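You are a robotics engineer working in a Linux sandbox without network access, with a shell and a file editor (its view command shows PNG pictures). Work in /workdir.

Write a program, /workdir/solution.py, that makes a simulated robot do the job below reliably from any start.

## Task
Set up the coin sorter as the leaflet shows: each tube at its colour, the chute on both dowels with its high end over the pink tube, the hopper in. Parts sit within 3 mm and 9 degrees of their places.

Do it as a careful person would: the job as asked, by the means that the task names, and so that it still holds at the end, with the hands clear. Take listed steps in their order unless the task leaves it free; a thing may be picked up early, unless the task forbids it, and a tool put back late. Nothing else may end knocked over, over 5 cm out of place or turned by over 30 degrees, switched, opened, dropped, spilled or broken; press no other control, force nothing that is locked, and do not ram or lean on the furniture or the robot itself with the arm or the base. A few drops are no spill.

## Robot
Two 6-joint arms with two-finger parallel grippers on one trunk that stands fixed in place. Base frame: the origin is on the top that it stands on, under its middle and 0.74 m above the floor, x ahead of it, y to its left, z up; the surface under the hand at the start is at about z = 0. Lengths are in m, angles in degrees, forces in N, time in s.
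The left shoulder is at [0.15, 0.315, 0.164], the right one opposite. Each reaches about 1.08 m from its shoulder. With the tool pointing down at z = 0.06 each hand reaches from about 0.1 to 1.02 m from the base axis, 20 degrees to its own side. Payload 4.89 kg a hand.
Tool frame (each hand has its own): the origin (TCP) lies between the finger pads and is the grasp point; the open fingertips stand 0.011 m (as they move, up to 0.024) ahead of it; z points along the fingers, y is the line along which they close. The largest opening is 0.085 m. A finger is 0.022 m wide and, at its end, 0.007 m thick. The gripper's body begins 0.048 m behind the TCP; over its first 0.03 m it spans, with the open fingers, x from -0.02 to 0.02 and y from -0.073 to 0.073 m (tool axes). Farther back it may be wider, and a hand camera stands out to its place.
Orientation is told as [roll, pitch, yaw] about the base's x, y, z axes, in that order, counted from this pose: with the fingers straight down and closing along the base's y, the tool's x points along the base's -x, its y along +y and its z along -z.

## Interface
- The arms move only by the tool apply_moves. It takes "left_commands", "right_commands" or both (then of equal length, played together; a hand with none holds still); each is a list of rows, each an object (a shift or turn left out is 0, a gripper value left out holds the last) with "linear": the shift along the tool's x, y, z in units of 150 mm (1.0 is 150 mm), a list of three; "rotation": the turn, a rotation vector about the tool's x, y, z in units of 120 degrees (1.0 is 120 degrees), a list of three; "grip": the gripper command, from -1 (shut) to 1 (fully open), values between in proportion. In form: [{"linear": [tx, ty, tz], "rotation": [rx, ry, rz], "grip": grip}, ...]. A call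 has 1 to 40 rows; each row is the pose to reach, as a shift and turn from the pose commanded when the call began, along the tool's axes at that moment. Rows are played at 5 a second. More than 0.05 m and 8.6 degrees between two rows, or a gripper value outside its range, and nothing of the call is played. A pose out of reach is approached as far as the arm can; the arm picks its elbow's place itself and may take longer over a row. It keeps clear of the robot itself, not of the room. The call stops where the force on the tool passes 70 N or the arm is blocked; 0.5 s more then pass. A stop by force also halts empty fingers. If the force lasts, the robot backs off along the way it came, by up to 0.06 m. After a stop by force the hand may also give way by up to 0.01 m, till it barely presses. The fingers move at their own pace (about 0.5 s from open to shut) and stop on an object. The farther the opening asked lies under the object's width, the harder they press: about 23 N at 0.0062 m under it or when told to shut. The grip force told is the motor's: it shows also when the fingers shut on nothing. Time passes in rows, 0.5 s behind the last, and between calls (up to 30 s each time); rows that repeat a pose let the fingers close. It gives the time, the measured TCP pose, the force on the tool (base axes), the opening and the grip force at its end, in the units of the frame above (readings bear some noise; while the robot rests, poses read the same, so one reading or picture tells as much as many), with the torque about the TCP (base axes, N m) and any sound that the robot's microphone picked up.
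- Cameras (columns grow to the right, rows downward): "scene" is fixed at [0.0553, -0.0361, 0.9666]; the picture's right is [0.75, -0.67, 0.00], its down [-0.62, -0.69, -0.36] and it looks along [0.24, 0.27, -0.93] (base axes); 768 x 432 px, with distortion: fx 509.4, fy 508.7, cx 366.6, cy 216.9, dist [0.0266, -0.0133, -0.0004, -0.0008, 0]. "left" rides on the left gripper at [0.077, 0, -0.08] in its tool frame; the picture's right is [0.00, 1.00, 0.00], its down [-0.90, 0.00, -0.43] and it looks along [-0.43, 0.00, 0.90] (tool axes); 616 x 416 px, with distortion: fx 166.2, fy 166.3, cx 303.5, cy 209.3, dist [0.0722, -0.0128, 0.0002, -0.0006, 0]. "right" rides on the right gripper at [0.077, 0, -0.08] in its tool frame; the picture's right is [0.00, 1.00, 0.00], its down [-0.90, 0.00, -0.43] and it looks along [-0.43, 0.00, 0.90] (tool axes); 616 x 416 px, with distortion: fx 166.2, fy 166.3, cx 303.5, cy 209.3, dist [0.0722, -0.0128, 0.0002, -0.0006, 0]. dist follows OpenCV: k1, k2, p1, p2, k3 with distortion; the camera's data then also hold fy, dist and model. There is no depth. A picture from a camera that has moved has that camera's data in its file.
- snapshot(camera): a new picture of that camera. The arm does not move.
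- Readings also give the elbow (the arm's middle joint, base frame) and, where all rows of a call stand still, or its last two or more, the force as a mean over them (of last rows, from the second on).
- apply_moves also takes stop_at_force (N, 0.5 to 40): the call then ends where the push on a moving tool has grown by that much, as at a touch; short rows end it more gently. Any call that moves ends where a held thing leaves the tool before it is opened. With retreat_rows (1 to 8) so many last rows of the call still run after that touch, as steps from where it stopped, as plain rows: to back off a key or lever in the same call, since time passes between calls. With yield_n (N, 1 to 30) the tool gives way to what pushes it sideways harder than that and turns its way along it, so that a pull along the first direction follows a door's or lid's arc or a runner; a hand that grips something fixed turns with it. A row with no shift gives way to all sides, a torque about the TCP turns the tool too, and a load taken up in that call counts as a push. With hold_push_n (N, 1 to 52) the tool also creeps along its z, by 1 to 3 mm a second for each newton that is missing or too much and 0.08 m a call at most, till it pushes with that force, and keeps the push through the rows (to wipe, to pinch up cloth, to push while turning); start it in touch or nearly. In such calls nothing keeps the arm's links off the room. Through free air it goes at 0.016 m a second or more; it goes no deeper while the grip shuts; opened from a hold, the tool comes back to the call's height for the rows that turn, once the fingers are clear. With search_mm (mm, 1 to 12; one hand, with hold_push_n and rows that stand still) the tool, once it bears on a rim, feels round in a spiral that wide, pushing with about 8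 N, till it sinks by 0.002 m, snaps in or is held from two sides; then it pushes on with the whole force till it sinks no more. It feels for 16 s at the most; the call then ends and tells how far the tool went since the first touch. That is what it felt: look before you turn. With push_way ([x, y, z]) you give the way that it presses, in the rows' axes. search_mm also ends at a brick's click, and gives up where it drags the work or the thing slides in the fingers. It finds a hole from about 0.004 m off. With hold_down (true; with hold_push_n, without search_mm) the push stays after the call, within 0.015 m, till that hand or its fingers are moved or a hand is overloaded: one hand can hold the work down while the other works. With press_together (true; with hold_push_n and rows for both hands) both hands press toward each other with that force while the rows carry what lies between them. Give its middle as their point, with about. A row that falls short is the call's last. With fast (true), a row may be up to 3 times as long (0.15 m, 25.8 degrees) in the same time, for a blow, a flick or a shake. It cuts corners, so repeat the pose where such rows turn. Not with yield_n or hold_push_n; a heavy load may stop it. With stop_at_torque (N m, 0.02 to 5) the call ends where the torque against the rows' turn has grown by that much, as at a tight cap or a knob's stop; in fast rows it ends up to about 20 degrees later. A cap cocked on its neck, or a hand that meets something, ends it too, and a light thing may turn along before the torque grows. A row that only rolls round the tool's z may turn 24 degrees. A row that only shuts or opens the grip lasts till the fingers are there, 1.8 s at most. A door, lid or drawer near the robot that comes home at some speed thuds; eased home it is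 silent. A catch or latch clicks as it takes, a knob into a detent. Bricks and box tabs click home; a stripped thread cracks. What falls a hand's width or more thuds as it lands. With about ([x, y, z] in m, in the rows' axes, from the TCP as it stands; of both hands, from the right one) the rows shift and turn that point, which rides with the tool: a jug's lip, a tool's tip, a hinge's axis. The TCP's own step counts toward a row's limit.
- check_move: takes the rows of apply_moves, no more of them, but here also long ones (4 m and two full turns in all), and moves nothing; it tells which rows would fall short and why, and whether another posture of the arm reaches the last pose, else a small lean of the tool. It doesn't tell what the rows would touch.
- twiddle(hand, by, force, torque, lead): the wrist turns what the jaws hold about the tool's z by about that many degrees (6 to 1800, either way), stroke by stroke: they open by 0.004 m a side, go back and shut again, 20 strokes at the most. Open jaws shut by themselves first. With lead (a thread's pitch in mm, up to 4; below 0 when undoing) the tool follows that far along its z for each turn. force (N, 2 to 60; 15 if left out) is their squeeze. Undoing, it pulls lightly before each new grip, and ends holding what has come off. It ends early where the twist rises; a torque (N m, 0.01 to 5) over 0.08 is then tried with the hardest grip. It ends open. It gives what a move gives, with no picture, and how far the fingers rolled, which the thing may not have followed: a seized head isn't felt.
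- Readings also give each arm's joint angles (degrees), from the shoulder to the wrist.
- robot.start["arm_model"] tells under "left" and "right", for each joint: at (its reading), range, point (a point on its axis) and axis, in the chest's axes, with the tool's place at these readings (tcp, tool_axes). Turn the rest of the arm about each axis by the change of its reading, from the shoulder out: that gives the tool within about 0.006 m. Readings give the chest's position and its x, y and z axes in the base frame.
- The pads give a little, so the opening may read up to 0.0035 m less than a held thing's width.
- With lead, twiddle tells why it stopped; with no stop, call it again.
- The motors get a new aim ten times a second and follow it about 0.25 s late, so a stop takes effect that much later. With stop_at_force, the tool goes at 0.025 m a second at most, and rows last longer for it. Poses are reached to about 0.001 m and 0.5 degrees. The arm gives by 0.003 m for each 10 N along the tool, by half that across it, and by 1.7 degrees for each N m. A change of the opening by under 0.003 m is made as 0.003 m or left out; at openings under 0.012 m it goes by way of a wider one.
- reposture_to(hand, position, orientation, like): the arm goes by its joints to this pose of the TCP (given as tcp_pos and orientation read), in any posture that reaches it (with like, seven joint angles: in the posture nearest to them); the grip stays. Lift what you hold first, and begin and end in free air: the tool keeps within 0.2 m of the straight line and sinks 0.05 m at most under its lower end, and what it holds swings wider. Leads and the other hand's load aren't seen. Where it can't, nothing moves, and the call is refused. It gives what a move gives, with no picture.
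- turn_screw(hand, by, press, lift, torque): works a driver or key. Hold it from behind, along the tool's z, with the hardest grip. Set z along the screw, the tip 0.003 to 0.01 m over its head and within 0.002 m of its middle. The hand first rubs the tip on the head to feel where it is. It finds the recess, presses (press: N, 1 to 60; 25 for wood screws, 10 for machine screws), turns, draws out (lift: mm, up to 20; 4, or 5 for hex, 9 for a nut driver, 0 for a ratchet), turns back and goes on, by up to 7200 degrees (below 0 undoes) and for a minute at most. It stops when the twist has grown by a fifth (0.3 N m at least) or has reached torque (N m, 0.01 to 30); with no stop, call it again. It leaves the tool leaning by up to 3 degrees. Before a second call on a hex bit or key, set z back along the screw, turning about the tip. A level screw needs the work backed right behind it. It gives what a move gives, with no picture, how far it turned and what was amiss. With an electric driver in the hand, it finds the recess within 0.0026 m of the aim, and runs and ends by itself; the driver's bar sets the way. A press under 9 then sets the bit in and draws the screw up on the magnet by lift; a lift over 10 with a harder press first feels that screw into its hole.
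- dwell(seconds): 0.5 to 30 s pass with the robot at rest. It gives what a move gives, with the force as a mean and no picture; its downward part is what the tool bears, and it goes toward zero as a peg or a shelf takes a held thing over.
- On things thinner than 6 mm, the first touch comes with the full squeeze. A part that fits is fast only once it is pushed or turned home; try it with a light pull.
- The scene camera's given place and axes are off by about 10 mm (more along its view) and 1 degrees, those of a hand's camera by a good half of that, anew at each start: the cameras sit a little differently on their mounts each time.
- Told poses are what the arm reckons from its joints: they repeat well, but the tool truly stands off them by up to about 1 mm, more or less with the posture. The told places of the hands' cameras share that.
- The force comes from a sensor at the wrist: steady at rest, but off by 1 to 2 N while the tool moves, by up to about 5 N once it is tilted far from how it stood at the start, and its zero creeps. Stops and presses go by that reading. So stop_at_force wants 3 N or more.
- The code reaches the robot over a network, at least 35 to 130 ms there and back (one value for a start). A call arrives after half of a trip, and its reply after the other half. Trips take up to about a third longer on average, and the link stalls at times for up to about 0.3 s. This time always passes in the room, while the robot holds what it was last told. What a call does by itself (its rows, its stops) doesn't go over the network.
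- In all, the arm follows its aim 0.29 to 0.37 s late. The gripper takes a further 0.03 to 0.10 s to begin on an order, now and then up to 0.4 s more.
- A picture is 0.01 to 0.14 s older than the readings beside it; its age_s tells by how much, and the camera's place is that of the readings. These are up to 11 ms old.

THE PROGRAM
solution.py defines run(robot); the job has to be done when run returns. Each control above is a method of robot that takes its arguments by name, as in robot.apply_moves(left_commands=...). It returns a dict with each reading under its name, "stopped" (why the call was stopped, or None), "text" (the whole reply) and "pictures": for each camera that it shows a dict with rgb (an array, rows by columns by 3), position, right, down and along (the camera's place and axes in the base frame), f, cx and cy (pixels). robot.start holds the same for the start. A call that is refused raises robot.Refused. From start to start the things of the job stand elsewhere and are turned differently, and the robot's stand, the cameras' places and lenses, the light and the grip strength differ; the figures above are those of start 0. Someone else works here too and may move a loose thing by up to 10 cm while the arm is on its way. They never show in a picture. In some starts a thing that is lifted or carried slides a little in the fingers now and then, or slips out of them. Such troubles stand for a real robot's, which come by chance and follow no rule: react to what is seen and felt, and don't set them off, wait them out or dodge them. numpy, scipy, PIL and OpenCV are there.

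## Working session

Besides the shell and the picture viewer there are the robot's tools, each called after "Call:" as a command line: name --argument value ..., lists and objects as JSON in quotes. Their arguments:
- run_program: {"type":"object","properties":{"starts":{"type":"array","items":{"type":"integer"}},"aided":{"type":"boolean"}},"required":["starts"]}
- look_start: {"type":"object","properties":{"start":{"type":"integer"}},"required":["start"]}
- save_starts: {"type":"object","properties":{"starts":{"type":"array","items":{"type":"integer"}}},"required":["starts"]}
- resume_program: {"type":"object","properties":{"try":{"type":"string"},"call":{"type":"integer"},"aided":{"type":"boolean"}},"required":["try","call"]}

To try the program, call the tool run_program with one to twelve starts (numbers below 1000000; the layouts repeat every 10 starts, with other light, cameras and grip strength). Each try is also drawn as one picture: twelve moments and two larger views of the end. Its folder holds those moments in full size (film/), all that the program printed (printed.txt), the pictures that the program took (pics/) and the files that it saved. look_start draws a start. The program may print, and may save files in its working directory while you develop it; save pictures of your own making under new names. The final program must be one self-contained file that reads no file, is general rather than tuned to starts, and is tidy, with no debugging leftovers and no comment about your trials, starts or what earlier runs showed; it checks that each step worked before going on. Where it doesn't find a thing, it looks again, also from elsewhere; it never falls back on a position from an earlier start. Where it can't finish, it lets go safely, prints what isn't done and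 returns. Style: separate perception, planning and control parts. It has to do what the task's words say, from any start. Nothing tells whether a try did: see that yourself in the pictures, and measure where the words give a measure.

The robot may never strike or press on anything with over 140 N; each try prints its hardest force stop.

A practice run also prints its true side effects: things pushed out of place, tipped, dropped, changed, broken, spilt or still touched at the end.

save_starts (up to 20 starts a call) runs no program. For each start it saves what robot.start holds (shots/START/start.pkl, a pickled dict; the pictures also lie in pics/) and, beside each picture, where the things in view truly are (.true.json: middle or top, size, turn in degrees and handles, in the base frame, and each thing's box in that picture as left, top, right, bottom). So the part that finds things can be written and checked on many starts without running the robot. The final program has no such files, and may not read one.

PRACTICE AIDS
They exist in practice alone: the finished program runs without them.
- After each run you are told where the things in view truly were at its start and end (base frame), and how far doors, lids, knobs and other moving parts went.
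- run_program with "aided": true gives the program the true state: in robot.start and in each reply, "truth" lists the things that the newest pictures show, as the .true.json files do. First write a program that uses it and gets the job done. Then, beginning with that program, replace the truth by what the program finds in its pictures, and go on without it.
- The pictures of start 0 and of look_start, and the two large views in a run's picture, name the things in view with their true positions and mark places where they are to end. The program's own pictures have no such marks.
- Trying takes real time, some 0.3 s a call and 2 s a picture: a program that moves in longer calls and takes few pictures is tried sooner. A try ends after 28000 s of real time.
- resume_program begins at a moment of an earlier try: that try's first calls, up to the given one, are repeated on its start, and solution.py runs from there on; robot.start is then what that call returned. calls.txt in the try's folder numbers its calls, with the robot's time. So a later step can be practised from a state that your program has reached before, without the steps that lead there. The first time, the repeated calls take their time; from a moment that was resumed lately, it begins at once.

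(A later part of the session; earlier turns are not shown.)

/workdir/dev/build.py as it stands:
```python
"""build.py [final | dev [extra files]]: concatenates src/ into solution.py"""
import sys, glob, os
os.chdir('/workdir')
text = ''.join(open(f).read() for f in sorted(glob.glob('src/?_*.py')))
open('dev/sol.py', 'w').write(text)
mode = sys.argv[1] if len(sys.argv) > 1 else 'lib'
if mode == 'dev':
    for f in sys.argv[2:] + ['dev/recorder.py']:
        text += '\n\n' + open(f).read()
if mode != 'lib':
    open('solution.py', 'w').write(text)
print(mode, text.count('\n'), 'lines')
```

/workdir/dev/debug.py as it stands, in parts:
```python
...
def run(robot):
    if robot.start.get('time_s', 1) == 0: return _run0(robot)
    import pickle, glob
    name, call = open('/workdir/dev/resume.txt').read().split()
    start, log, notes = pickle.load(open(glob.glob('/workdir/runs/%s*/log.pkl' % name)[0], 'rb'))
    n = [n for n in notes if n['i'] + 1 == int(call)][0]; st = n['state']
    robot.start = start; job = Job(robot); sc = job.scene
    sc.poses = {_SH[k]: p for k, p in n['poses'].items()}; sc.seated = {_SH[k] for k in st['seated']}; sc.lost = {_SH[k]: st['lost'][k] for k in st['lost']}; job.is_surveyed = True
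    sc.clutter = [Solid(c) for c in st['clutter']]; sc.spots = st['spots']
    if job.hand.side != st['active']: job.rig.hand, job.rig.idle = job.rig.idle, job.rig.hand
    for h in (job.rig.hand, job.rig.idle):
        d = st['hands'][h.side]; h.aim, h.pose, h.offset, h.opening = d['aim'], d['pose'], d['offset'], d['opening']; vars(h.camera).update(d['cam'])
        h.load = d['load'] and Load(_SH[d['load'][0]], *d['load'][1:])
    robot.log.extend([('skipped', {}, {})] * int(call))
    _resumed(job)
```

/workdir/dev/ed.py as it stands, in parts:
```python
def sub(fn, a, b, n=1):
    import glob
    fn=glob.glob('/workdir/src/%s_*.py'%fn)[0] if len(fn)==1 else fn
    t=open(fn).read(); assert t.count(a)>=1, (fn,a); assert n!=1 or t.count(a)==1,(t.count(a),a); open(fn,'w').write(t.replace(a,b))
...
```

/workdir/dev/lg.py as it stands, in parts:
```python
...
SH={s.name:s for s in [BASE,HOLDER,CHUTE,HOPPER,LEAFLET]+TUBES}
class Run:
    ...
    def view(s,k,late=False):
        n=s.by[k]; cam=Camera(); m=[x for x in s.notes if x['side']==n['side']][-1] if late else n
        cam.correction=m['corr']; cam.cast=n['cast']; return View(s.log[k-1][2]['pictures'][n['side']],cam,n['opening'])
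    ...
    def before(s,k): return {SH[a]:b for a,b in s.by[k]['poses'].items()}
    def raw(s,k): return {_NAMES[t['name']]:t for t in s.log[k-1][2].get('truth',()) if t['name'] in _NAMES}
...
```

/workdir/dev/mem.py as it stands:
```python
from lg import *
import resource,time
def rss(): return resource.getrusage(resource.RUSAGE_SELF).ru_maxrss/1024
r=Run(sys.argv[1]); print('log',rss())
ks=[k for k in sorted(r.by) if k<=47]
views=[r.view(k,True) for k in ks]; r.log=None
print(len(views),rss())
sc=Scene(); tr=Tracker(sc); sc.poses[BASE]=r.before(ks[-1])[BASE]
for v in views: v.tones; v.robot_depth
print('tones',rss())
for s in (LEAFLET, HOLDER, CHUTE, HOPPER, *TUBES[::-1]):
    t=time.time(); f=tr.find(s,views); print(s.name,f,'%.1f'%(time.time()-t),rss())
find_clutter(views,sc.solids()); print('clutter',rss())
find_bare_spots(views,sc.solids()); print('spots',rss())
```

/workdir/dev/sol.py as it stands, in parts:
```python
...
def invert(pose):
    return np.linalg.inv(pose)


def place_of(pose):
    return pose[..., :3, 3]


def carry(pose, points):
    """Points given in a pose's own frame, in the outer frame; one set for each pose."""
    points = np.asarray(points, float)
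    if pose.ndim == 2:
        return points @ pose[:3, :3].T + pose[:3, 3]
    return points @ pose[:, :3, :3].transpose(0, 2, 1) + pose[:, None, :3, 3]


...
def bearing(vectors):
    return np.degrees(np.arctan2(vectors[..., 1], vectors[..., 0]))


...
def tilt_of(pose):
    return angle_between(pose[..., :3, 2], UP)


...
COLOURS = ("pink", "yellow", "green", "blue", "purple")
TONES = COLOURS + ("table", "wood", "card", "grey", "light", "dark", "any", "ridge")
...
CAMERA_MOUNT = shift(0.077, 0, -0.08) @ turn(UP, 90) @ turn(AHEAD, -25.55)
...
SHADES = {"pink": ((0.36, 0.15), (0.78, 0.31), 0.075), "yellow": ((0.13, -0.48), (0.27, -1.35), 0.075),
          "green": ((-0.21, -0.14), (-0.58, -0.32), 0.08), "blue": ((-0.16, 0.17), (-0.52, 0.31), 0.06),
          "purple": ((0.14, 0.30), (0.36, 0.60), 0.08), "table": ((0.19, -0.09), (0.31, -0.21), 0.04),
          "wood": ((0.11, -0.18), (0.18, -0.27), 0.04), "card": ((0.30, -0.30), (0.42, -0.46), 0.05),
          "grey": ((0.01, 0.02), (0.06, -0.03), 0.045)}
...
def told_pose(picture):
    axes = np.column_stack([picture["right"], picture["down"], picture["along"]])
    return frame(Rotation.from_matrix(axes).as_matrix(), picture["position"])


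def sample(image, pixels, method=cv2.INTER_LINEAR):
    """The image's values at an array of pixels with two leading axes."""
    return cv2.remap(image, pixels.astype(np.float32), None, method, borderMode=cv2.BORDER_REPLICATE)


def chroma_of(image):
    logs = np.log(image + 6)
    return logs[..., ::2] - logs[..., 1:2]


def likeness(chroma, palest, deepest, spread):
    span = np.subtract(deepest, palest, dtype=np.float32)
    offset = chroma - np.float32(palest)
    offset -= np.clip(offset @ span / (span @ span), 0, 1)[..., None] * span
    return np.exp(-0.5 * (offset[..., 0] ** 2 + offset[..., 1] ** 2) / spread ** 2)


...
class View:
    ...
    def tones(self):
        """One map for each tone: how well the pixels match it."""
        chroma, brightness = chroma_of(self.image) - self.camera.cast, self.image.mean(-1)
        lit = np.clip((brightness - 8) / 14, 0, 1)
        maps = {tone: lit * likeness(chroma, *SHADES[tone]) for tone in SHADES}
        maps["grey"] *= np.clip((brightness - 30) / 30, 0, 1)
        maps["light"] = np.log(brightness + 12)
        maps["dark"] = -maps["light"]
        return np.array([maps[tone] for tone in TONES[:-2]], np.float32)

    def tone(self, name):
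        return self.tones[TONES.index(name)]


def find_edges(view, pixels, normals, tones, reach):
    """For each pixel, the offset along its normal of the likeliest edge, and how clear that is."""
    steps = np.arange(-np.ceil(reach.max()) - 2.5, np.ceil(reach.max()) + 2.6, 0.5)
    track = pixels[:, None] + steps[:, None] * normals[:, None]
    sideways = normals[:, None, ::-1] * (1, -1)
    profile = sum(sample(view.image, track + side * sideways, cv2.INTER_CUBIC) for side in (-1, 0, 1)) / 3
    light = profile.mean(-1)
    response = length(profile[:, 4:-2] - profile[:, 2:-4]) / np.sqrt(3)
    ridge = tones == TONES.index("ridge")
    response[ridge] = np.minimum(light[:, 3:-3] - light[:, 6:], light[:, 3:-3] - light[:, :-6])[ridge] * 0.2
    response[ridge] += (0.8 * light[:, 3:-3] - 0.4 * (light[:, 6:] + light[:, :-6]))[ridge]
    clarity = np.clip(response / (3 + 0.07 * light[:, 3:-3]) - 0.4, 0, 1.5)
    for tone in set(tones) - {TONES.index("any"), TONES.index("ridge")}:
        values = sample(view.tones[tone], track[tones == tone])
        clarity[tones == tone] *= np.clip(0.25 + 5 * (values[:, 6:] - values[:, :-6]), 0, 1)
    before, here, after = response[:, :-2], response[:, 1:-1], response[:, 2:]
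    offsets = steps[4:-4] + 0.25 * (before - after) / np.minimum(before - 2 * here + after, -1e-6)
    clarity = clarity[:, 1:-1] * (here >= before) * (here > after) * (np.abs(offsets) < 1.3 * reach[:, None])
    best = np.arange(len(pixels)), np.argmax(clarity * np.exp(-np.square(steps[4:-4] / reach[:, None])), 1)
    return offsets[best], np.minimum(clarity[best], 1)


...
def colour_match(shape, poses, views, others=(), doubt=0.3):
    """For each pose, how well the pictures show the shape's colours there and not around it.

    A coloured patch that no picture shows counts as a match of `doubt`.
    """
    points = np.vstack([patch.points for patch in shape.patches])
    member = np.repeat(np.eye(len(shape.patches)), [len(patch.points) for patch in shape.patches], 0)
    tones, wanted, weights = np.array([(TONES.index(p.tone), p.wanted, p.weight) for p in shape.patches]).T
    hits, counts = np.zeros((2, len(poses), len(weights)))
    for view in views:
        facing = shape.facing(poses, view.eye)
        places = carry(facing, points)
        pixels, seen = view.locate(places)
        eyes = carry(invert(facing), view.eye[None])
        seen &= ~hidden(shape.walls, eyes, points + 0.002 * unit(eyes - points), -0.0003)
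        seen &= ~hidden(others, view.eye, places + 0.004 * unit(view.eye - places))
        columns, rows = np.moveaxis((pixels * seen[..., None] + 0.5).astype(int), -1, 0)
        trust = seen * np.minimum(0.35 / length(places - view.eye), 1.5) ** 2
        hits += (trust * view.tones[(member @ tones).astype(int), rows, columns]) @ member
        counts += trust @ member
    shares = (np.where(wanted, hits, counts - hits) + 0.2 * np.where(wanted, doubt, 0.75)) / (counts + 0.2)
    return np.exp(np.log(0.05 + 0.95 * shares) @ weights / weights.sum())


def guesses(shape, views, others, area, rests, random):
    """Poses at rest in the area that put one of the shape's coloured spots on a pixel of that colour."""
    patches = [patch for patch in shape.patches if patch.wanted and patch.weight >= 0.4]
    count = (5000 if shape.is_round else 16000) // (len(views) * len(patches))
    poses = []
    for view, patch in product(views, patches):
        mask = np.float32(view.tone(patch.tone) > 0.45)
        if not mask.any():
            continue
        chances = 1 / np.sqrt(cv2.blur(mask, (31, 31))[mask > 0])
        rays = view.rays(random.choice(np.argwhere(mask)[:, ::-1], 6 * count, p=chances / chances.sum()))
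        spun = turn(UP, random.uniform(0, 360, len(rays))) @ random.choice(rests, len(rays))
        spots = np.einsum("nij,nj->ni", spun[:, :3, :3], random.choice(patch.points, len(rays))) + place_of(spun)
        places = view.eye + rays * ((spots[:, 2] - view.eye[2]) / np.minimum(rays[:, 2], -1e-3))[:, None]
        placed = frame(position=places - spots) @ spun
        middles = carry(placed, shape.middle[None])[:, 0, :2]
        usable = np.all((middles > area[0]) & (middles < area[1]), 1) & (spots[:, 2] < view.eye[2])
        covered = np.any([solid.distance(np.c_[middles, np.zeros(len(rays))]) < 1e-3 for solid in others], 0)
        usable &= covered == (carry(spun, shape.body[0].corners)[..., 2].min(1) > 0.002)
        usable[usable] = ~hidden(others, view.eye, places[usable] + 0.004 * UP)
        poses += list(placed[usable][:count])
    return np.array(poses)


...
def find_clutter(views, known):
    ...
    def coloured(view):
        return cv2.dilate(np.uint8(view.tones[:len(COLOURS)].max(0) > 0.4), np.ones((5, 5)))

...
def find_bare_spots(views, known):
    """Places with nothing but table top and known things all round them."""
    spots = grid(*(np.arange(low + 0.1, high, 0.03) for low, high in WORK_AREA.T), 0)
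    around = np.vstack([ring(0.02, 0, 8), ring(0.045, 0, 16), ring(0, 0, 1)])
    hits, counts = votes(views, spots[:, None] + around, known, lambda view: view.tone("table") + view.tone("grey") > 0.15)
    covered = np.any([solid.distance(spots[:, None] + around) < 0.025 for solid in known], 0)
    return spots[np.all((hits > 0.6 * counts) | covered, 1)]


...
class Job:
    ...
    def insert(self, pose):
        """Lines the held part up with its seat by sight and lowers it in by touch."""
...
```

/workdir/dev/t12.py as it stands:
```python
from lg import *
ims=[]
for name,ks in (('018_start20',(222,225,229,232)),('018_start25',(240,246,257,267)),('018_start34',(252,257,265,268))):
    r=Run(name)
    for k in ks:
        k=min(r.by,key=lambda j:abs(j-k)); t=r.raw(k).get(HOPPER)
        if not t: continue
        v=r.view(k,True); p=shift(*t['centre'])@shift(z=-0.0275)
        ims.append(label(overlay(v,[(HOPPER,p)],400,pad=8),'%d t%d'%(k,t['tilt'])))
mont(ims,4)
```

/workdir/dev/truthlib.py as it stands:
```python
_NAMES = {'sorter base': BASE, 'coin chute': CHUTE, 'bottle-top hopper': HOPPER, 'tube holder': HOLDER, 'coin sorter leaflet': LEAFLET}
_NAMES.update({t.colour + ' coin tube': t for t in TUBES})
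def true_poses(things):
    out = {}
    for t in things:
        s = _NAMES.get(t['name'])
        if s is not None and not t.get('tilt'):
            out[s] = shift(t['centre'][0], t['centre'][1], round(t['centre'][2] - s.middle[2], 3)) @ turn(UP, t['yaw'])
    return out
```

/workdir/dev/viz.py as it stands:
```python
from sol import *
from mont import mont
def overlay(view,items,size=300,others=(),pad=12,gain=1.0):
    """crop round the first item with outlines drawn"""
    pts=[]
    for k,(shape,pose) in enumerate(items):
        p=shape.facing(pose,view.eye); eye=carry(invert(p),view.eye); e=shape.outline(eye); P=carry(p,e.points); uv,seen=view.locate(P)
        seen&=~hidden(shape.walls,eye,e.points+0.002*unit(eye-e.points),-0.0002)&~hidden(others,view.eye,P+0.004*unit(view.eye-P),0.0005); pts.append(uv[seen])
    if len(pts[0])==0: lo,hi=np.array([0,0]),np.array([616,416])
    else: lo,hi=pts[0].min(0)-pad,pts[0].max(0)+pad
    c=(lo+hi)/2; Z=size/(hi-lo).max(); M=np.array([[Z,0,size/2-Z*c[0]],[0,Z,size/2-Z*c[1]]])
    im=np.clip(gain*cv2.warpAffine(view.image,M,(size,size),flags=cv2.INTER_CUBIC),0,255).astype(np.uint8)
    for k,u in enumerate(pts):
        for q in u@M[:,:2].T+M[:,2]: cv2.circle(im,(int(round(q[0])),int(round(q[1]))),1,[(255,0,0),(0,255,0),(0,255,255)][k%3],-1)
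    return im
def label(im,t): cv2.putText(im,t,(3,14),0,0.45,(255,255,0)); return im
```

```bash
cd /workdir/dev; cat ed.py; cat > /tmp/e1.py <<'E'
import sys; sys.path.insert(0,'/workdir/dev')
from ed import *
sub('c','''        """One map for each tone: how well the pixels match it."""
        chroma, brightness = chroma_of(self.image) - self.camera.cast, self.image.mean(-1)
        lit = np.clip((brightness - 8) / 14, 0, 1)
        maps = {tone: lit * likeness(chroma, *SHADES[tone]) for tone in SHADES}
        maps["grey"] *= np.clip((brightness - 30) / 30, 0, 1)
        maps["light"] = np.log(brightness + 12)
        maps["dark"] = -maps["light"]
        return np.array([maps[tone] for tone in TONES[:-2]], np.float32)

    def tone(self, name):
        return self.tones[TONES.index(name)]
''','''        """One map for each colour: how well the pixels match it, from 0 to 255."""
        chroma, brightness = chroma_of(self.image) - self.camera.cast, self.image.mean(-1)
        lit = np.clip((brightness - 8) / 14, 0, 1)
        maps = {tone: lit * likeness(chroma, *SHADES[tone]) for tone in SHADES}
        maps["grey"] *= np.clip((brightness - 30) / 30, 0, 1)
        return np.array([np.uint8(255 * maps[tone]) for tone in TONES[:len(SHADES)]])

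    def shows(self, tones, threshold):
        """The mask of the pixels that match one of the colours."""
        return self.tones[[TONES.index(tone) for tone in tones]].max(0) > 255 * threshold
''')
sub('c','''    for tone in set(tones) - {TONES.index("any"), TONES.index("ridge")}:
        values = sample(view.tones[tone], track[tones == tone])
        clarity[tones == tone] *= np.clip(0.25 + 5 * (values[:, 6:] - values[:, :-6]), 0, 1)
''','''    for tone in set(tones) - {TONES.index("any"), TONES.index("ridge")}:
        if TONES[tone] in SHADES:
            values = sample(view.tones[tone], track[tones == tone]) / 255
        else:
            values = np.log(np.abs(light[tones == tone]) + 12) * (1 if TONES[tone] == "light" else -1)
        clarity[tones == tone] *= np.clip(0.25 + 5 * (values[:, 6:] - values[:, :-6]), 0, 1)
''')
sub('c','''    points = np.vstack([patch.points for patch in shape.patches])
    member =''','''    if len(poses) > 1200:
        return np.concatenate([colour_match(shape, half, views, others, doubt) for half in np.array_split(poses, 2)])
    points = np.vstack([patch.points for patch in shape.patches])
    member =''')
sub('c','view.tones[(member @ tones).astype(int), rows, columns]) @ member','view.tones[(member @ tones).astype(int), rows, columns]) @ member / 255')
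sub('c','mask = np.float32(view.tone(patch.tone) > 0.45)','mask = np.float32(view.shows([patch.tone], 0.45))')
sub('c','np.uint8(view.tones[:len(COLOURS)].max(0) > 0.4)','np.uint8(view.shows(COLOURS, 0.4))')
sub('c','lambda view: view.tone("table") + view.tone("grey") > 0.15','lambda view: view.shows(("table", "grey"), 0.13)')
E
python /tmp/e1.py; python build.py; python mem.py 018_start20
```

```text
def sub(fn, a, b, n=1):
    import glob
    fn=glob.glob('/workdir/src/%s_*.py'%fn)[0] if len(fn)==1 else fn
    t=open(fn).read(); assert t.count(a)>=1, (fn,a); assert n!=1 or t.count(a)==1,(t.count(a),a); open(fn,'w').write(t.replace(a,b))
def cut(fn, a, b, new=''):
    """replace from marker a up to (not including) marker b"""
    import glob
    fn=glob.glob('/workdir/src/%s_*.py'%fn)[0] if len(fn)==1 else fn
    t=open(fn).read(); assert t.count(a)==1,(t.count(a),a); i=t.index(a); j=len(t) if b is None else t.index(b,i+len(a)); open(fn,'w').write(t[:i]+new+t[j:])
lib 1756 lines
log 284.140625
13 328.609375
tones 328.609375
leaflet True 2.4 328.609375
holder True 2.6 328.609375
chute True 11.1 328.609375
hopper True 1.6 328.609375
purple tube True 1.4 328.609375
blue tube True 1.4 328.609375
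green tube True 1.3 328.609375
yellow tube True 1.4 328.609375
pink tube True 1.4 328.609375
clutter 328.609375
spots 328.609375
```

```bash
cd /workdir/dev; ./seg 018_start20 205 250; python t12.py
```

```text
   [207] held chute c0.80 s0.49 m0.63 err -0.5 0.5 0.2 yaw -0.19 tilt 0.3/1 slid [0. 0. 0.]
   [207] confirm base True c0.74 s0.37 m0.50 err 0.4 2.1 1.0 yaw 0.71
   [211] held chute c0.80 s0.52 m0.65 err -0.6 0.1 0.8 yaw -0.15 tilt 0.3/1 slid [0. 0. 0.]
   [213] t358 right {'stop_at_force': 4} [0.392, 0.1474, 0.168] F [-0.6, -0.2, -0.4] w 0.0437 stopped in row 6 (right hand): the force on the tool changed []
   height left 17.7
   [214] t360 right {'stop_at_force': 8} [0.3914, 0.1469, 0.1675] F [-0.8, -0.9, 0.1] w 0.0437 stopped in row 5 (right hand): the force on the tool changed []
   height left 17.2
   [215] t364 right {'hold_push_n': 8, 'search_mm': 4.0} [0.391, 0.1463, 0.15] F [-0.7, -0.9, 0.9] w 0.0437 stopped in row 3 (right hand): it sank and bears again, or i []
   height left -0.3
   [218] sits chute True c0.65 s0.46 m0.49 err 0.4 0.0 0.6 yaw 0.25
hopper
   approach hopper right cost 0.1 tilt 0/0 seat 3s
   [222] confirm hopper True c0.86 s0.49 m0.68 err -0.1 1.0 -0.2
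   [224] t377 right {'stop_at_force': 5} [0.2661, -0.1062, 0.0504] F [0.0, -0.2, -0.1] w 0.0708  []
   [225] confirm hopper True c0.72 s0.59 m0.64 err -0.1 1.1 -0.1
   [229] held hopper c0.79 s0.43 m0.58 err 1.4 4.7 -2.3 tilt 1.3/0 slid [-2.4  2.7 -1.6]
   [232] held hopper c0.79 s0.47 m0.60 err 0.9 8.3 -17.6 tilt 7.4/1 slid [-7.8 15.4  7.3]
   [232] confirm chute True c0.78 s0.49 m0.61 err 0.2 0.2 0.7 yaw 0.27
   [236] held hopper c0.79 s0.41 m0.56 err 2.1 9.9 -17.1 tilt 0.1/6 slid [-0. -0. -0.]
   [236] confirm chute True c0.81 s0.44 m0.60 err 0.4 -0.1 0.8 yaw 0.24
   [238] t398 right {'stop_at_force': 4} [0.4109, 0.2165, 0.2288] F [0.0, 0.0, 1.8] w 0.0536  []
   height left -4.3
   [241] sits hopper False c0.67 s0.12 m0.28 err 0.5 -9.7 -2.8 tilt 0.1/47 at [0.413, 0.238, 0.195]
```

View /workdir/dev/a.png

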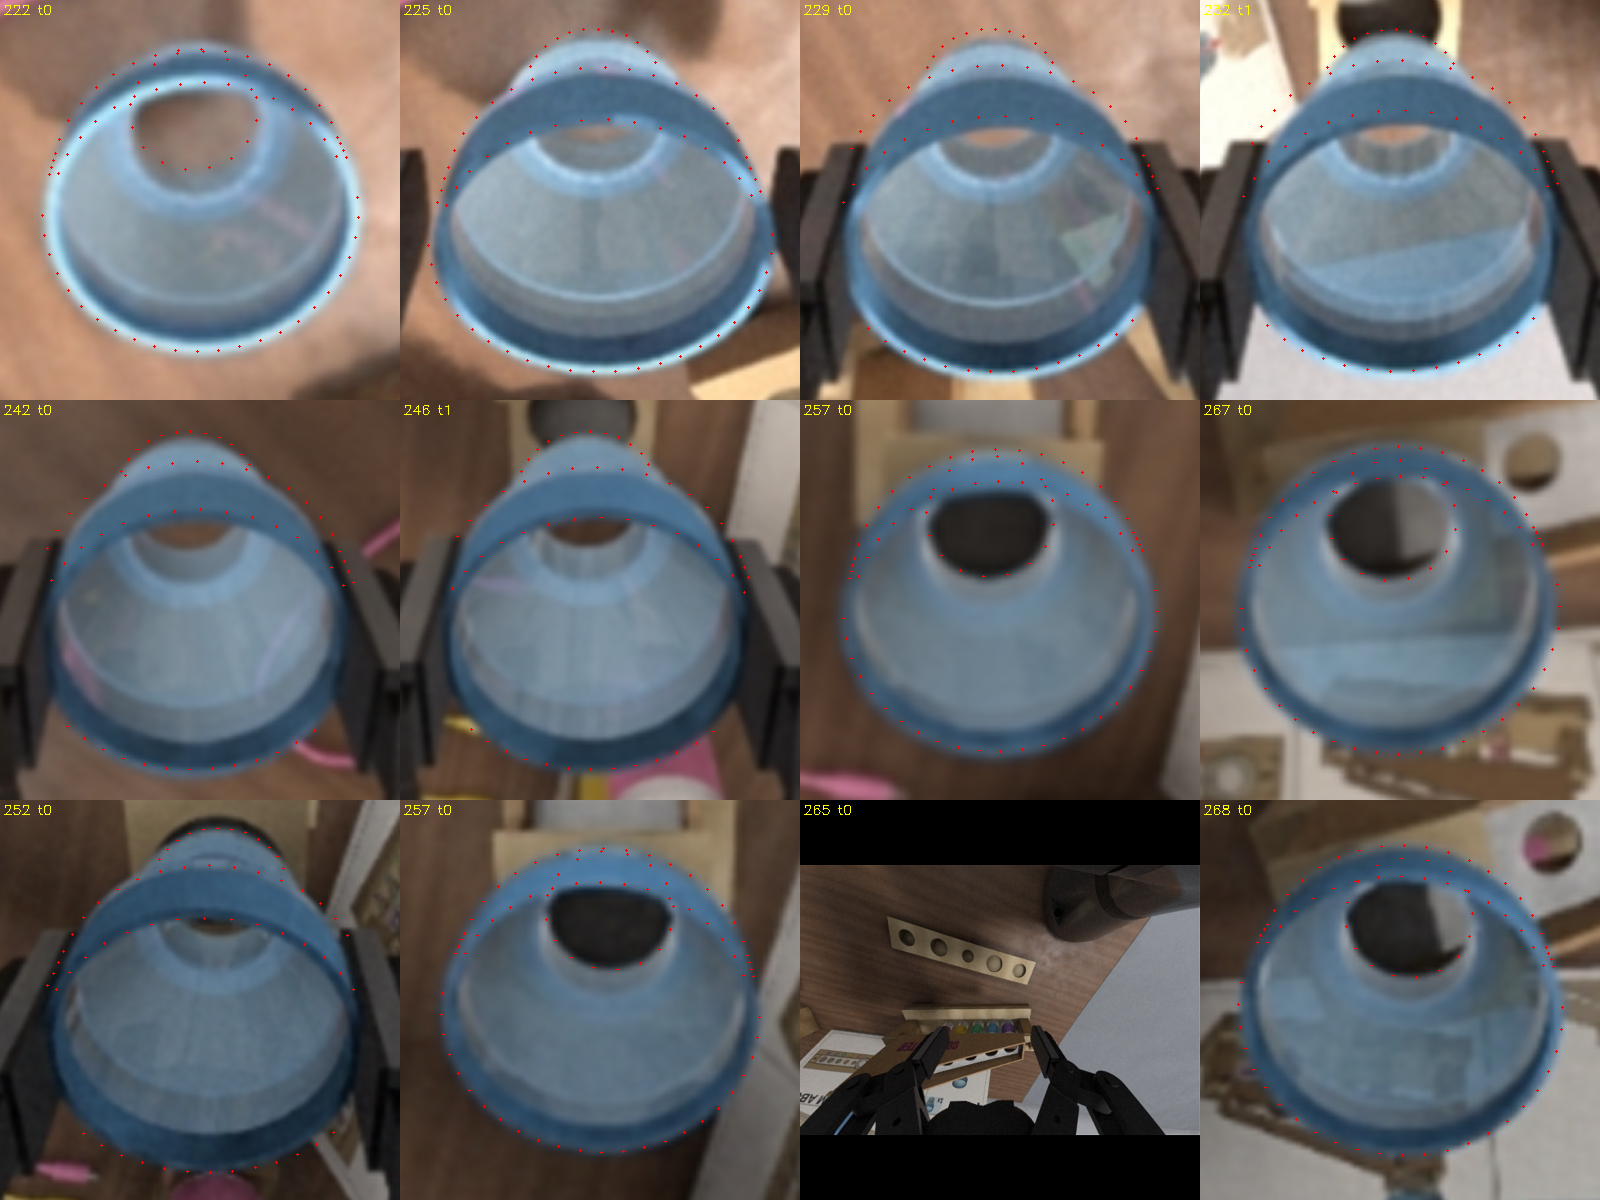

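```bash
cd /workdir/dev; cat > t15.py <<'E'
from lg import *
import os
for d in sorted(glob.glob('/workdir/runs/01[1-8]*')):
    if not os.path.exists(d+'/log.pkl'): continue
    try: r=Run(d.split('/')[-1])
    except Exception as e: continue
    cur=None; out=[]
    for k in sorted(r.by):
        n=r.by[k]
        if not n.get('load'): 
            cur=None; continue
        s=SH[n['load'][0]]; t=r.raw(k).get(s)
        if not t: continue
        tool=told_pose(r.log[k-1][2]['pictures'][n['side']])@invert(CAMERA_MOUNT)
        rel=carry(invert(tool),np.array(t['centre']))*1000
        if cur is None or cur[0] is not s:
            cur=(s,carry(n['load'][1],s.middle)*1000); out.append('|'+s.name.split()[0]+'(t%d)'%(180-tilt_of(tool)))
        e=rel-cur[1]
        if abs(e).max()>1.8 or t['tilt']>3: out.append('%d:(%.0f,%.0f,%.0f)t%d'%(k,*e,t['tilt']))
    print(d.split('/')[-1],' '.join(out))
E
python t15.py
```

```text
012_start1 |purple(t0)
013_start1 |purple(t0) |blue(t0) |green(t0)
013_start2 |purple(t0) |blue(t0) |green(t0) |yellow(t0) |pink(t0) |chute(t15) 217:(-2,-0,1)t3 222:(-3,0,1)t12 225:(-3,0,2)t12 229:(-2,1,2)t12 233:(-3,-1,2)t12 236:(-2,0,2)t12 240:(198,73,238)t89 244:(280,11,155)t89 247:(299,83,152)t89 250:(-18,-230,153)t89 253:(129,83,153)t89 258:(67,1,152)t89 261:(-18,-60,153)t89 264:(128,84,153)t89 268:(-43,-85,153)t89 272:(153,110,282)t89 276:(-17,-230,153)t89 |chute(t0) 340:(299,84,151)t89 343:(129,-255,152)t89 346:(-189,110,151)t89 350:(-212,-86,152)t89 354:(-188,-229,153)t89 357:(-18,-400,153)t89 360:(468,85,154)t89 363:(-18,-570,151)t89 366:(152,-570,152)t89 370:(-187,-570,222)t89 373:(-17,-740,151)t89 376:(152,-741,151)t89 379:(-187,-739,154)t89 382:(-18,-910,154)t89 385:(152,-910,154)t89 388:(-188,-909,154)t89 395:(66,1,153)t89 398:(-18,-60,152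)t89 401:(129,84,152)t89 404:(-42,-85,153)t89 408:(151,109,283)t89 412:(-17,-230,153)t89 |chute(t0) 477:(298,85,152)t89 480:(130,-255,152)t89 483:(-189,111,152)t89 487:(-212,-85,153)t89 491:(-188,-229,152)t89 494:(-19,-400,152)t89 497:(468,84,153)t89 500:(-15,-570,153)t89 503:(156,-569,153)t89 507:(-190,-569,224)t89 510:(-20,-740,154)t89 513:(150,-740,154)t89 516:(-185,-740,152)t89 519:(-14,-910,153)t89 522:(150,-910,154)t89 525:(-190,-909,155)t89 532:(68,1,153)t89 535:(-17,-60,152)t89 538:(129,84,152)t89 541:(-42,-86,152)t89 545:(153,111,282)t89 549:(-18,-230,153)t89
014_start3 |purple(t0) |blue(t0) |green(t0) |yellow(t0) |pink(t0) |chute(t0)
014_start5 |purple(t0) |blue(t0) |green(t0) |yellow(t0) |pink(t0) |chute(t0)
015_start3 
016_start3 |hopper(t0) 226:(0,-0,2)t0
017_start7 |purple(t0) |purple(t0) |blue(t0) |blue(t42) 179:(-1,-1,4)t90 182:(-1,0,3)t85 |blue(t42) 199:(-1,0,4)t90 204:(-2,1,4)t88 211:(-1,0,4)t86 218:(-2,1,4)t86 225:(-2,1,4)t86 |blue(t45) 271:(-0,-1,1)t90 275:(-0,0,0)t91
017_start8 |purple(t0)
018_start20 |purple(t0) |blue(t0) |green(t0) |yellow(t0) |pink(t0) |chute(t0) 204:(4,-1,27)t10 207:(4,-0,27)t1 211:(4,-0,27)t1 |hopper(t0) 236:(1,0,0)t6
018_start21 |purple(t0) |blue(t0) |blue(t0) 172:(1,0,0)t90 175:(1,-0,-1)t89 |blue(t39) 196:(1,-1,0)t90 200:(1,-0,-0)t6 |blue(t0) |green(t0) |yellow(t0) |pink(t0) |chute(t0) |hopper(t0) 356:(1,0,-2)t0 360:(1,1,-2)t2
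018_start23 |purple(t0) |blue(t0) |green(t0) |yellow(t0) |pink(t42) 174:(0,0,-1)t90 |pink(t0) |chute(t0) 278:(1,-0,-1)t6 282:(4,0,-1)t6 288:(6,-0,-1)t2 291:(5,-1,-1)t1 295:(4,-0,1)t5 301:(4,-1,1)t2 304:(4,-1,0)t1 308:(3,0,2)t5 314:(3,-0,2)t7 320:(3,-1,2)t1 |chute(t0) 336:(-10,-1,9)t25 340:(-10,-0,11)t5 347:(-10,0,15)t15
018_start25 |purple(t0) 66:(-0,1,-2)t1 70:(-0,1,-2)t1 |blue(t0) |green(t0) |yellow(t0) |pink(t0) |chute(t0) |hopper(t0)
018_start26 |purple(t14) |blue(t15) 104:(-3,0,1)t0 108:(-2,-0,0)t0 |green(t0) |yellow(t30) |pink(t14) |chute(t0) |hopper(t15) |hopper(t45) 295:(2,0,1)t74 |hopper(t0) 321:(1,0,0)t74 324:(1,0,0)t87 |hopper(t45) 342:(2,0,0)t74
018_start28 |purple(t0) |blue(t0) |green(t0) |yellow(t0) |pink(t0) |chute(t0) 180:(-6,0,6)t16 183:(-6,-1,7)t1 187:(-7,-0,6)t1 |hopper(t0) 207:(1,-0,1)t9
018_start29 |purple(t0) |blue(t0) |green(t0) |yellow(t0) |pink(t0) |chute(t0) |hopper(t0)
018_start34 |purple(t0) 53:(-2,0,-0)t0 |blue(t0) |green(t30) |yellow(t0) |pink(t0) |chute(t15) 219:(-3,1,0)t7 223:(-4,0,0)t1 227:(-5,0,1)t1 |hopper(t0)
```

```bash
cd /workdir/dev; ./seg 018_start20 190 208; echo; ./seg 018_start28 168 195; echo; ./seg 018_start34 205 235; python lg.py 018_start20 200 204 207 211
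```

```text
   [193] confirm base True c0.89 s0.54 m0.75 err -0.2 1.1 1.0 yaw 0.53
   [193] sits pink tube True c0.84 s0.42 m0.61 err -0.3 0.2 1.0
   [193] sits yellow tube True c0.93 s0.48 m0.72 err -0.3 0.4 1.1
   [193] sits green tube True c0.93 s0.52 m0.76 err -0.5 1.1 1.2
   [193] sits blue tube True c0.87 s0.40 m0.60 err -0.7 0.3 1.0
   [193] sits purple tube True c0.91 s0.47 m0.70 err -0.5 0.5 1.0
   approach chute right cost 0.6 tilt 0/0 seat 2s
   [197] confirm chute True c0.80 s0.57 m0.69 err -1.0 0.8 -0.3 yaw 0.63
   [199] t342 right {'stop_at_force': 5} [0.2918, 0.4142, 0.0397] F [-0.3, -0.2, 0.1] w 0.0541  []
   [200] confirm chute True c0.77 s0.46 m0.58 err -0.8 1.1 -0.0 yaw 0.66
   [204] held chute c0.79 s0.56 m0.67 err -0.4 1.4 1.1 yaw -0.23 tilt 9.9/10 slid [ 3.  26.1 -9.7]
   [207] held chute c0.80 s0.49 m0.63 err -0.5 0.5 0.2 yaw -0.19 tilt 0.3/1 slid [0. 0. 0.]
   [207] confirm base True c0.74 s0.37 m0.50 err 0.4 2.1 1.0 yaw 0.71

   [169] confirm base True c0.91 s0.32 m0.57 err -0.3 -0.9 1.1 yaw -0.16
   [169] sits pink tube True c0.87 s0.28 m0.51 err -0.2 -0.3 1.2
   [169] sits yellow tube True c0.92 s0.26 m0.52 err -0.6 -0.4 1.2
   [169] sits green tube True c0.92 s0.34 m0.59 err -0.7 -0.8 1.1
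   [169] sits blue tube True c0.90 s0.28 m0.52 err -0.5 -0.6 1.0
   [169] sits purple tube True c0.90 s0.29 m0.53 err -1.0 -0.5 1.0
   approach chute right cost 1.4 tilt 0/0 seat 3s
   [173] confirm chute True c0.87 s0.49 m0.69 err -1.3 -0.5 0.4 yaw 0.26
   [175] t319 right {'stop_at_force': 5} [0.3057, 0.4328, 0.0401] F [0.2, 0.0, 0.3] w 0.0543  []
   [176] confirm chute True c0.77 s0.40 m0.54 err -1.0 -0.3 -0.4 yaw 0.56
   [180] held chute c0.77 s0.41 m0.54 err -0.4 -0.5 -0.7 yaw -0.51 tilt 16.5/16 at [0.311, 0.433, 0.104] slid [-4.4  6.8 16.7]
   [183] held chute c0.74 s0.39 m0.52 err -0.5 -0.1 -0.3 yaw -0.11 tilt 0.3/1 slid [ 0. -0.  0.]
   [183] confirm base True c0.75 s0.67 m0.72 err -0.1 -0.5 1.2 yaw -0.36
   [187] held chute c0.76 s0.39 m0.52 err 0.0 -0.4 -0.8 yaw 0.40 tilt 0.0/1 slid [-0. -0.  0.]
   [189] t341 right {'stop_at_force': 4} [0.3359, 0.2087, 0.1295] F [-0.3, 1.4, 0.6] w 0.0435 stopped in row 19 (right hand): the force on the tool change []
   height left -1.6
   [192] sits chute True c0.85 s0.39 m0.59 err 0.3 -1.4 0.7 yaw -0.34
hopper
   approach hopper right cost 0.3 tilt 0/0 seat 3s

   [208] find chute 1 True c0.80 s0.65 m0.76 err 0.2 0.5 -0.6 yaw -0.70 1.4s
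   [208] confirm chute True c0.80 s0.66 m0.76 err 0.2 0.5 -0.6 yaw -0.69
   approach chute left cost 4.7 tilt 15/15 seat 2s
   [212] confirm chute True c0.82 s0.58 m0.72 err 0.6 0.0 0.3 yaw -0.66
   [214] t363 left {'stop_at_force': 5} [0.275, 0.4825, 0.0401] F [-0.8, -0.4, -0.1] w 0.0545  []
   [215] confirm chute True c0.76 s0.39 m0.53 err 0.3 -0.1 -0.8 yaw -0.72
   [219] held chute c0.75 s0.56 m0.64 err -0.2 1.0 -0.8 yaw -0.18 tilt 7.7/7 slid [-2.4  0.6  7.7]
   [223] held chute c0.73 s0.63 m0.68 err -0.3 0.9 -1.3 yaw -0.73 tilt 0.3/1 slid [ 0. -0.  0.]
   [223] confirm base True c0.80 s0.65 m0.75 err -0.1 0.7 0.4 yaw 0.03
   [227] held chute c0.74 s0.61 m0.67 err -0.3 1.4 -0.9 yaw -0.22 tilt 0.1/1 slid [ 0. -0.  0.]
   [229] t387 left {'stop_at_force': 4} [0.3597, 0.2741, 0.1405] F [-0.9, 0.8, -0.6] w 0.0437 stopped in row 7 (left hand): the force on the tool changed  []
   height left 15.6
   [230] t390 left {'stop_at_force': 8} [0.3602, 0.2743, 0.1238] F [-0.9, -0.3, 0.5] w 0.0437 stopped in row 15 (left hand): the force on the tool changed []
   height left -1.1
   [233] sits chute True c0.77 s0.53 m0.65 err -0.6 1.4 0.6 yaw -0.11
hopper
   approach hopper left cost 0.3 tilt 0/0 seat 3s
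```

View /workdir/dev/a.png

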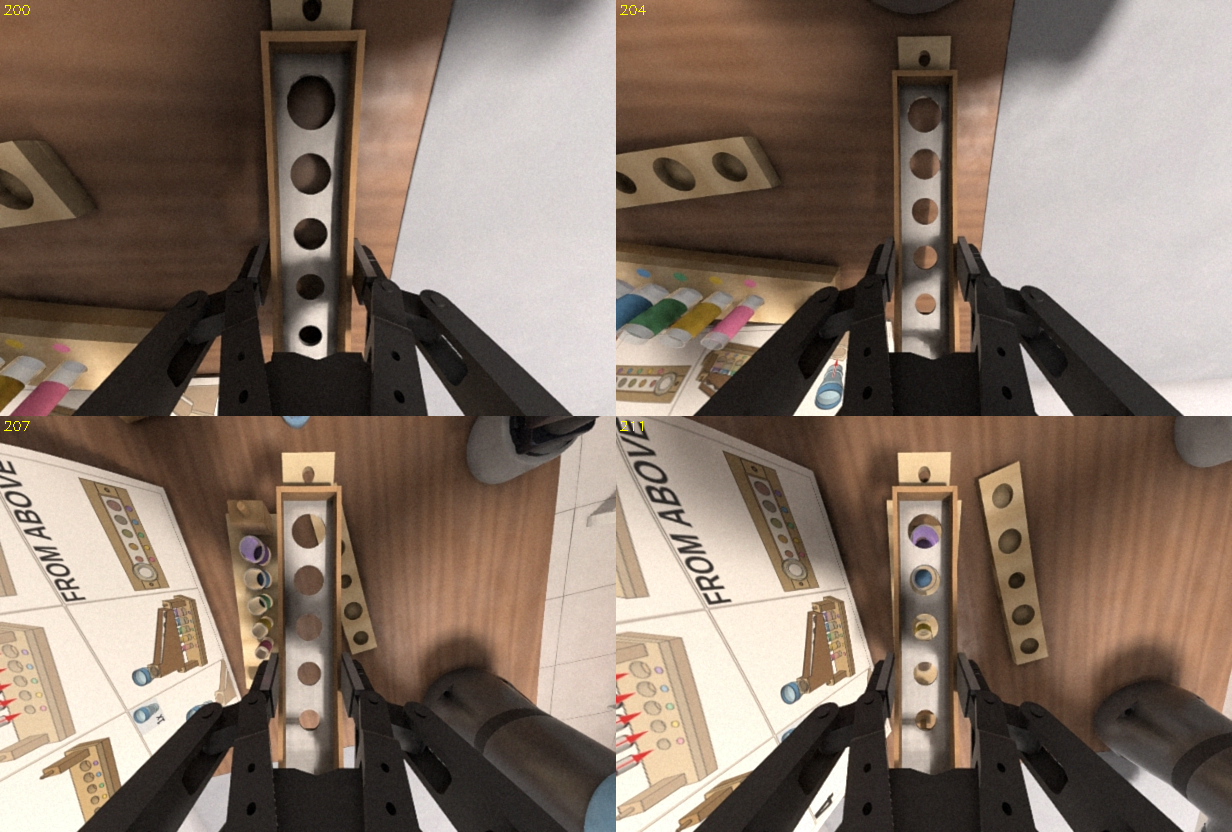

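```bash
cd /workdir/dev; cat > t16.py <<'E'
from lg import *
for name in sys.argv[1:]:
    r=Run(name)
    ks=[k for k in sorted(r.by) if r.by[k].get('load') and r.by[k]['load'][0]=='chute']
    if not ks: continue
    k=ks[0]; side=r.by[k]['side']; print(name,side)
    for i in range(k-5,k+4):
        nm,kw,rep=r.log[i]
        if nm=='apply_moves': print('  ',i+1,len(kw[side+'_commands']),'t%.1f'%rep['time_s'],rep[side+'_tcp_pos'],'F',rep[side+'_contact_force'],'T',rep[side+'_ft_torque'],'w',rep[side+'_gripper_width'],'g',rep[side+'_grasp_force'])
E
python t16.py 018_start20 018_start28 018_start34 018_start23 018_start25 018_start26 018_start29 018_start21
```

```text
018_start20 right
   201 1 t342.7 [0.2918, 0.4141, 0.0399] F [0.0, -0.6, 0.6] T [0.01, 0.0, 0.03] w 0.0437 g 16.8
   202 1 t343.5 [0.2918, 0.4141, 0.0399] F [0.0, -0.3, 0.7] T [-0.02, -0.01, 0.02] w 0.0437 g 16.7
   203 9 t346.0 [0.2912, 0.4143, 0.1055] F [0.4, 0.0, -0.6] T [-0.01, 0.06, 0.01] w 0.0437 g 16.4
   206 18 t350.8 [0.3235, 0.1637, 0.2147] F [-0.6, 0.1, -1.1] T [-0.03, -0.05, 0.03] w 0.0437 g 17.0
018_start28 right
   177 1 t320.9 [0.3058, 0.4328, 0.0403] F [-0.5, -0.6, 1.0] T [0.04, -0.17, -0.04] w 0.0435 g 17.0
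   178 1 t322.0 [0.3058, 0.4328, 0.0403] F [-0.1, -0.1, 0.5] T [0.05, -0.22, 0.02] w 0.0435 g 16.0
   179 9 t324.6 [0.3054, 0.4328, 0.1048] F [0.3, -0.1, -1.2] T [0.03, 0.05, -0.02] w 0.0435 g 17.2
   182 19 t329.8 [0.2657, 0.2107, 0.1958] F [-0.5, 2.0, -2.0] T [-0.2, -0.05, -0.03] w 0.0435 g 16.9
018_start34 left
   216 1 t364.1 [0.275, 0.4825, 0.0401] F [-0.5, -0.3, 0.7] T [0.03, -0.02, 0.0] w 0.0437 g 17.5
   217 1 t365.0 [0.2749, 0.4825, 0.0401] F [-0.7, -0.7, 1.1] T [0.01, -0.08, 0.03] w 0.0437 g 17.3
   218 9 t367.5 [0.2746, 0.4824, 0.1052] F [-0.4, -0.4, -1.3] T [0.11, -0.11, -0.07] w 0.0437 g 17.2
   221 24 t373.7 [0.3685, 0.4756, 0.1888] F [-0.1, 0.0, -0.7] T [-0.02, 0.0, -0.01] w 0.0437 g 17.3
   222 23 t379.0 [0.2922, 0.2564, 0.1893] F [-1.0, 0.4, -0.7] T [-0.02, -0.16, 0.07] w 0.0437 g 17.1
018_start23 left
   272 1 t464.4 [0.4416, 0.4102, 0.0398] F [0.0, -0.3, 2.5] T [0.05, 0.15, 0.03] w 0.0436 g 16.5
   273 1 t465.2 [0.4416, 0.4101, 0.0398] F [0.1, -0.1, 1.1] T [0.01, -0.08, 0.0] w 0.0436 g 15.9
   274 9 t467.7 [0.4412, 0.4098, 0.1043] F [0.7, 0.1, -0.6] T [0.01, 0.09, 0.01] w 0.0436 g 15.8
   277 18 t472.4 [0.2714, 0.1598, 0.1901] F [1.9, 4.1, 1.6] T [-0.05, 0.09, 0.27] w 0.0444 g 17.6
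018_start25 left
   214 1 t380.9 [0.2854, 0.5314, 0.0408] F [0.3, -0.2, 0.7] T [0.04, 0.02, 0.0] w 0.0431 g 40.1
   215 1 t381.9 [0.2854, 0.5314, 0.0407] F [0.5, -0.3, 0.9] T [0.06, 0.13, 0.04] w 0.0431 g 40.6
   216 9 t384.6 [0.2856, 0.5314, 0.1051] F [0.2, 0.1, -1.1] T [-0.01, 0.01, -0.01] w 0.0431 g 40.5
   219 22 t390.4 [0.2235, 0.2171, 0.1769] F [0.6, -0.1, -0.3] T [0.03, 0.1, -0.01] w 0.0431 g 40.9
   220 22 t395.5 [0.2822, 0.1357, 0.1904] F [0.0, 0.3, -0.3] T [-0.02, 0.02, 0.0] w 0.0431 g 40.7
018_start26 left
   210 1 t368.8 [0.3849, 0.7272, 0.041] F [-0.4, 0.3, 0.0] T [-0.11, -0.06, 0.0] w 0.0436 g 19.9
   211 1 t369.8 [0.3849, 0.7272, 0.041] F [-0.1, 0.3, 0.2] T [-0.11, -0.04, 0.01] w 0.0436 g 19.5
   212 9 t372.4 [0.3845, 0.7273, 0.1057] F [0.2, 0.4, -1.2] T [-0.07, 0.04, -0.02] w 0.0432 g 20.0
   215 19 t377.3 [0.2427, 0.6747, 0.109] F [-0.2, 0.3, -0.7] T [-0.03, -0.02, -0.01] w 0.0432 g 20.3
   216 18 t381.7 [0.3063, 0.4846, 0.1917] F [0.4, 0.2, -0.8] T [-0.03, 0.07, 0.0] w 0.0432 g 20.0
018_start29 left
   227 1 t403.6 [0.3731, 0.5009, 0.0399] F [0.4, 0.6, 0.3] T [-0.06, 0.04, 0.0] w 0.0435 g 19.0
   228 1 t404.5 [0.3731, 0.501, 0.0399] F [-0.4, 0.4, 1.9] T [-0.28, 0.01, -0.05] w 0.0435 g 18.7
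   229 9 t407.0 [0.373, 0.5007, 0.1047] F [-0.1, 0.3, -1.6] T [-0.02, -0.02, -0.01] w 0.0435 g 18.8
   232 20 t412.1 [0.321, 0.4792, 0.1588] F [0.6, 0.1, -0.4] T [-0.01, 0.08, -0.01] w 0.0435 g 18.7
   233 19 t416.6 [0.288, 0.2118, 0.1903] F [0.1, 0.7, -0.8] T [-0.1, 0.02, 0.0] w 0.0435 g 18.3
018_start21 left
   323 1 t612.4 [0.334, 0.4447, 0.0401] F [-0.4, -1.0, 1.5] T [0.08, -0.24, -0.04] w 0.0435 g 22.3
   324 1 t613.3 [0.334, 0.4447, 0.0401] F [-0.2, -0.9, 0.5] T [0.12, -0.12, -0.02] w 0.0435 g 23.0
   325 9 t615.9 [0.3337, 0.4443, 0.105] F [-0.3, -0.2, -0.6] T [0.05, -0.03, -0.02] w 0.0435 g 22.3
   328 15 t620.0 [0.3343, 0.4193, 0.1759] F [0.0, -0.2, -0.1] T [0.03, 0.0, -0.03] w 0.0435 g 22.6
   329 14 t623.6 [0.322, 0.2622, 0.1898] F [-0.1, -0.2, -0.5] T [0.02, 0.0, -0.01] w 0.0435 g 22.8
```

```bash
cd /workdir/dev; ./seg 018_start23 268 300; python lg.py 018_start23 271 275 278 282; python - <<'E'
from lg import *
r=Run('018_start23')
for k in (275,278,282):
    for s,t in r.raw(k).items(): print(k,s.name,t['centre'],t['yaw'],t.get('tilt'))
print({s.name:(place_of(p).round(3),bearing(p[:,0]).round(1)) for s,p in r.before(278).items()})
E
```

```text
   [268] confirm chute True c0.80 s0.54 m0.67 err -0.4 0.6 -0.9 yaw -0.45
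   [270] t463 left {'stop_at_force': 5} [0.4416, 0.4102, 0.0395] F [0.1, 0.3, 0.5] w 0.0544  []
   [271] confirm chute True c0.79 s0.44 m0.59 err -0.8 0.3 -0.7 yaw -0.37
   [275] held chute c0.79 s0.42 m0.57 err -1.0 0.7 -0.9 yaw -0.15 slid [-0. -0. -0.]
   [278] held chute c0.79 s0.48 m0.61 err -0.1 1.2 -0.5 yaw -0.37 tilt 5.7/6 slid [ 1.6 -0.3 -5.7]
   [278] confirm base True c0.92 s0.41 m0.65 err -0.3 1.4 0.4 yaw -0.14
   [282] held chute c0.77 s0.49 m0.61 err -0.6 1.5 -0.9 yaw 0.12 tilt 6.1/6 slid [ 3.1  0.2 -6.8]
   [284] t480 left {'stop_at_force': 4} [0.3433, 0.1634, 0.1517] F [2.1, 3.9, 3.5] w 0.0448 stopped in row 3 (left hand): the force on the tool changed  []
   height left 27.6
   [285] t482 left {'stop_at_force': 8} [0.3433, 0.1635, 0.1517] F [0.9, 1.1, 2.3] w 0.0448 stopped in row 3 (left hand): the force on the tool changed  []
   height left 27.6
   [286] t498 left {'hold_push_n': 8, 'search_mm': 4.0} [0.3423, 0.1766, 0.1435] F [-0.1, 1.7, 7.1] w 0.044  []
   height left 19.4
   [288] held chute c0.78 s0.57 m0.68 err -0.4 1.0 0.1 yaw -0.58 tilt 2.0/2 slid [ 0.8 -1.6 -0.8]
   [291] held chute c0.79 s0.60 m0.72 err -0.0 1.6 0.5 yaw 0.01 tilt 0.4/1 slid [0. 0. 0.]
   [291] confirm base True c0.87 s0.44 m0.65 err -0.5 0.8 0.4 yaw -0.23
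   [295] held chute c0.79 s0.57 m0.69 err -0.3 1.5 0.2 yaw 0.44 tilt 5.1/5 slid [-1.5  1.4 -4.2]
   [297] t510 left {'stop_at_force': 4} [0.3435, 0.162, 0.1532] F [0.7, 2.3, 2.9] w 0.0452 stopped in row 2 (left hand): the force on the tool changed  []
   height left 28.9
   [298] t511 left {'stop_at_force': 8} [0.3438, 0.1622, 0.1533] F [0.1, 0.5, 2.8] w 0.0452 stopped in row 3 (left hand): the force on the tool changed  []
   height left 29.0
   [299] t521 left {'hold_push_n': 8, 'search_mm': 4.0} [0.3457, 0.1706, 0.1476] F [5.5, 5.5, 6.7] w 0.0448  []
   height left 23.3
275 base [0.342, 0.168, 0.051] 97.0 0
275 pink tube [0.347, 0.117, 0.048] -44.0 0
275 yellow tube [0.344, 0.152, 0.048] -157.0 0
275 green tube [0.339, 0.187, 0.048] -33.0 0
275 blue tube [0.335, 0.224, 0.048] 23.0 0
275 purple tube [0.331, 0.259, 0.048] 71.0 0
275 chute [0.442, 0.41, 0.111] 173.0 0
275 hopper [0.248, -0.086, 0.028] -64.0 0
275 leaflet [0.594, 0.137, 0.133] -88.0 0
275 holder [0.201, 0.178, 0.007] -88.0 0
278 base [0.34, 0.167, 0.051] 96.0 0
278 pink tube [0.345, 0.116, 0.048] -45.0 0
278 yellow tube [0.342, 0.152, 0.048] -158.0 0
278 green tube [0.338, 0.187, 0.048] -34.0 0
278 blue tube [0.334, 0.224, 0.048] 22.0 0
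278 purple tube [0.33, 0.259, 0.048] 70.0 0
278 chute [0.271, 0.162, 0.196] 99.0 6
278 hopper [0.248, -0.086, 0.028] -64.0 0
278 holder [0.201, 0.178, 0.007] -88.0 0
278 leaflet [0.493, -0.093, 0.148] -44.0 71
282 base [0.34, 0.167, 0.051] 96.0 0
282 pink tube [0.345, 0.116, 0.048] -45.0 0
282 yellow tube [0.342, 0.152, 0.048] -158.0 0
282 green tube [0.338, 0.187, 0.048] -34.0 0
282 blue tube [0.334, 0.224, 0.048] 22.0 0
282 purple tube [0.33, 0.259, 0.048] 70.0 0
282 chute [0.341, 0.17, 0.162] 94.0 6
282 hopper [0.248, -0.086, 0.028] -64.0 0
282 holder [0.201, 0.178, 0.007] -88.0 0
282 leaflet [0.498, -0.079, 0.145] -41.0 77
{'base': (array([0.342, 0.169, 0.   ]), np.float64(96.5)), 'leaflet': (array([0.595, 0.222, 0.001]), np.float64(-88.2)), 'holder': (array([0.202, 0.178, 0.   ]), np.float64(92.1)), 'chute': (array([0.441, 0.411, 0.064]), np.float64(172.9)), 'hopper': (array([ 0.249, -0.087, -0.   ]), np.float64(159.2)), 'purple tube': (array([0.331, 0.26 , 0.019]), np.float64(96.5)), 'blue tube': (array([0.335, 0.224, 0.019]), np.float64(96.5)), 'green tube': (array([0.339, 0.189, 0.018]), np.float64(96.5)), 'yellow tube': (array([0.344, 0.153, 0.018]), np.float64(96.5)), 'pink tube': (array([0.348, 0.117, 0.018]), np.float64(96.5))}
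```

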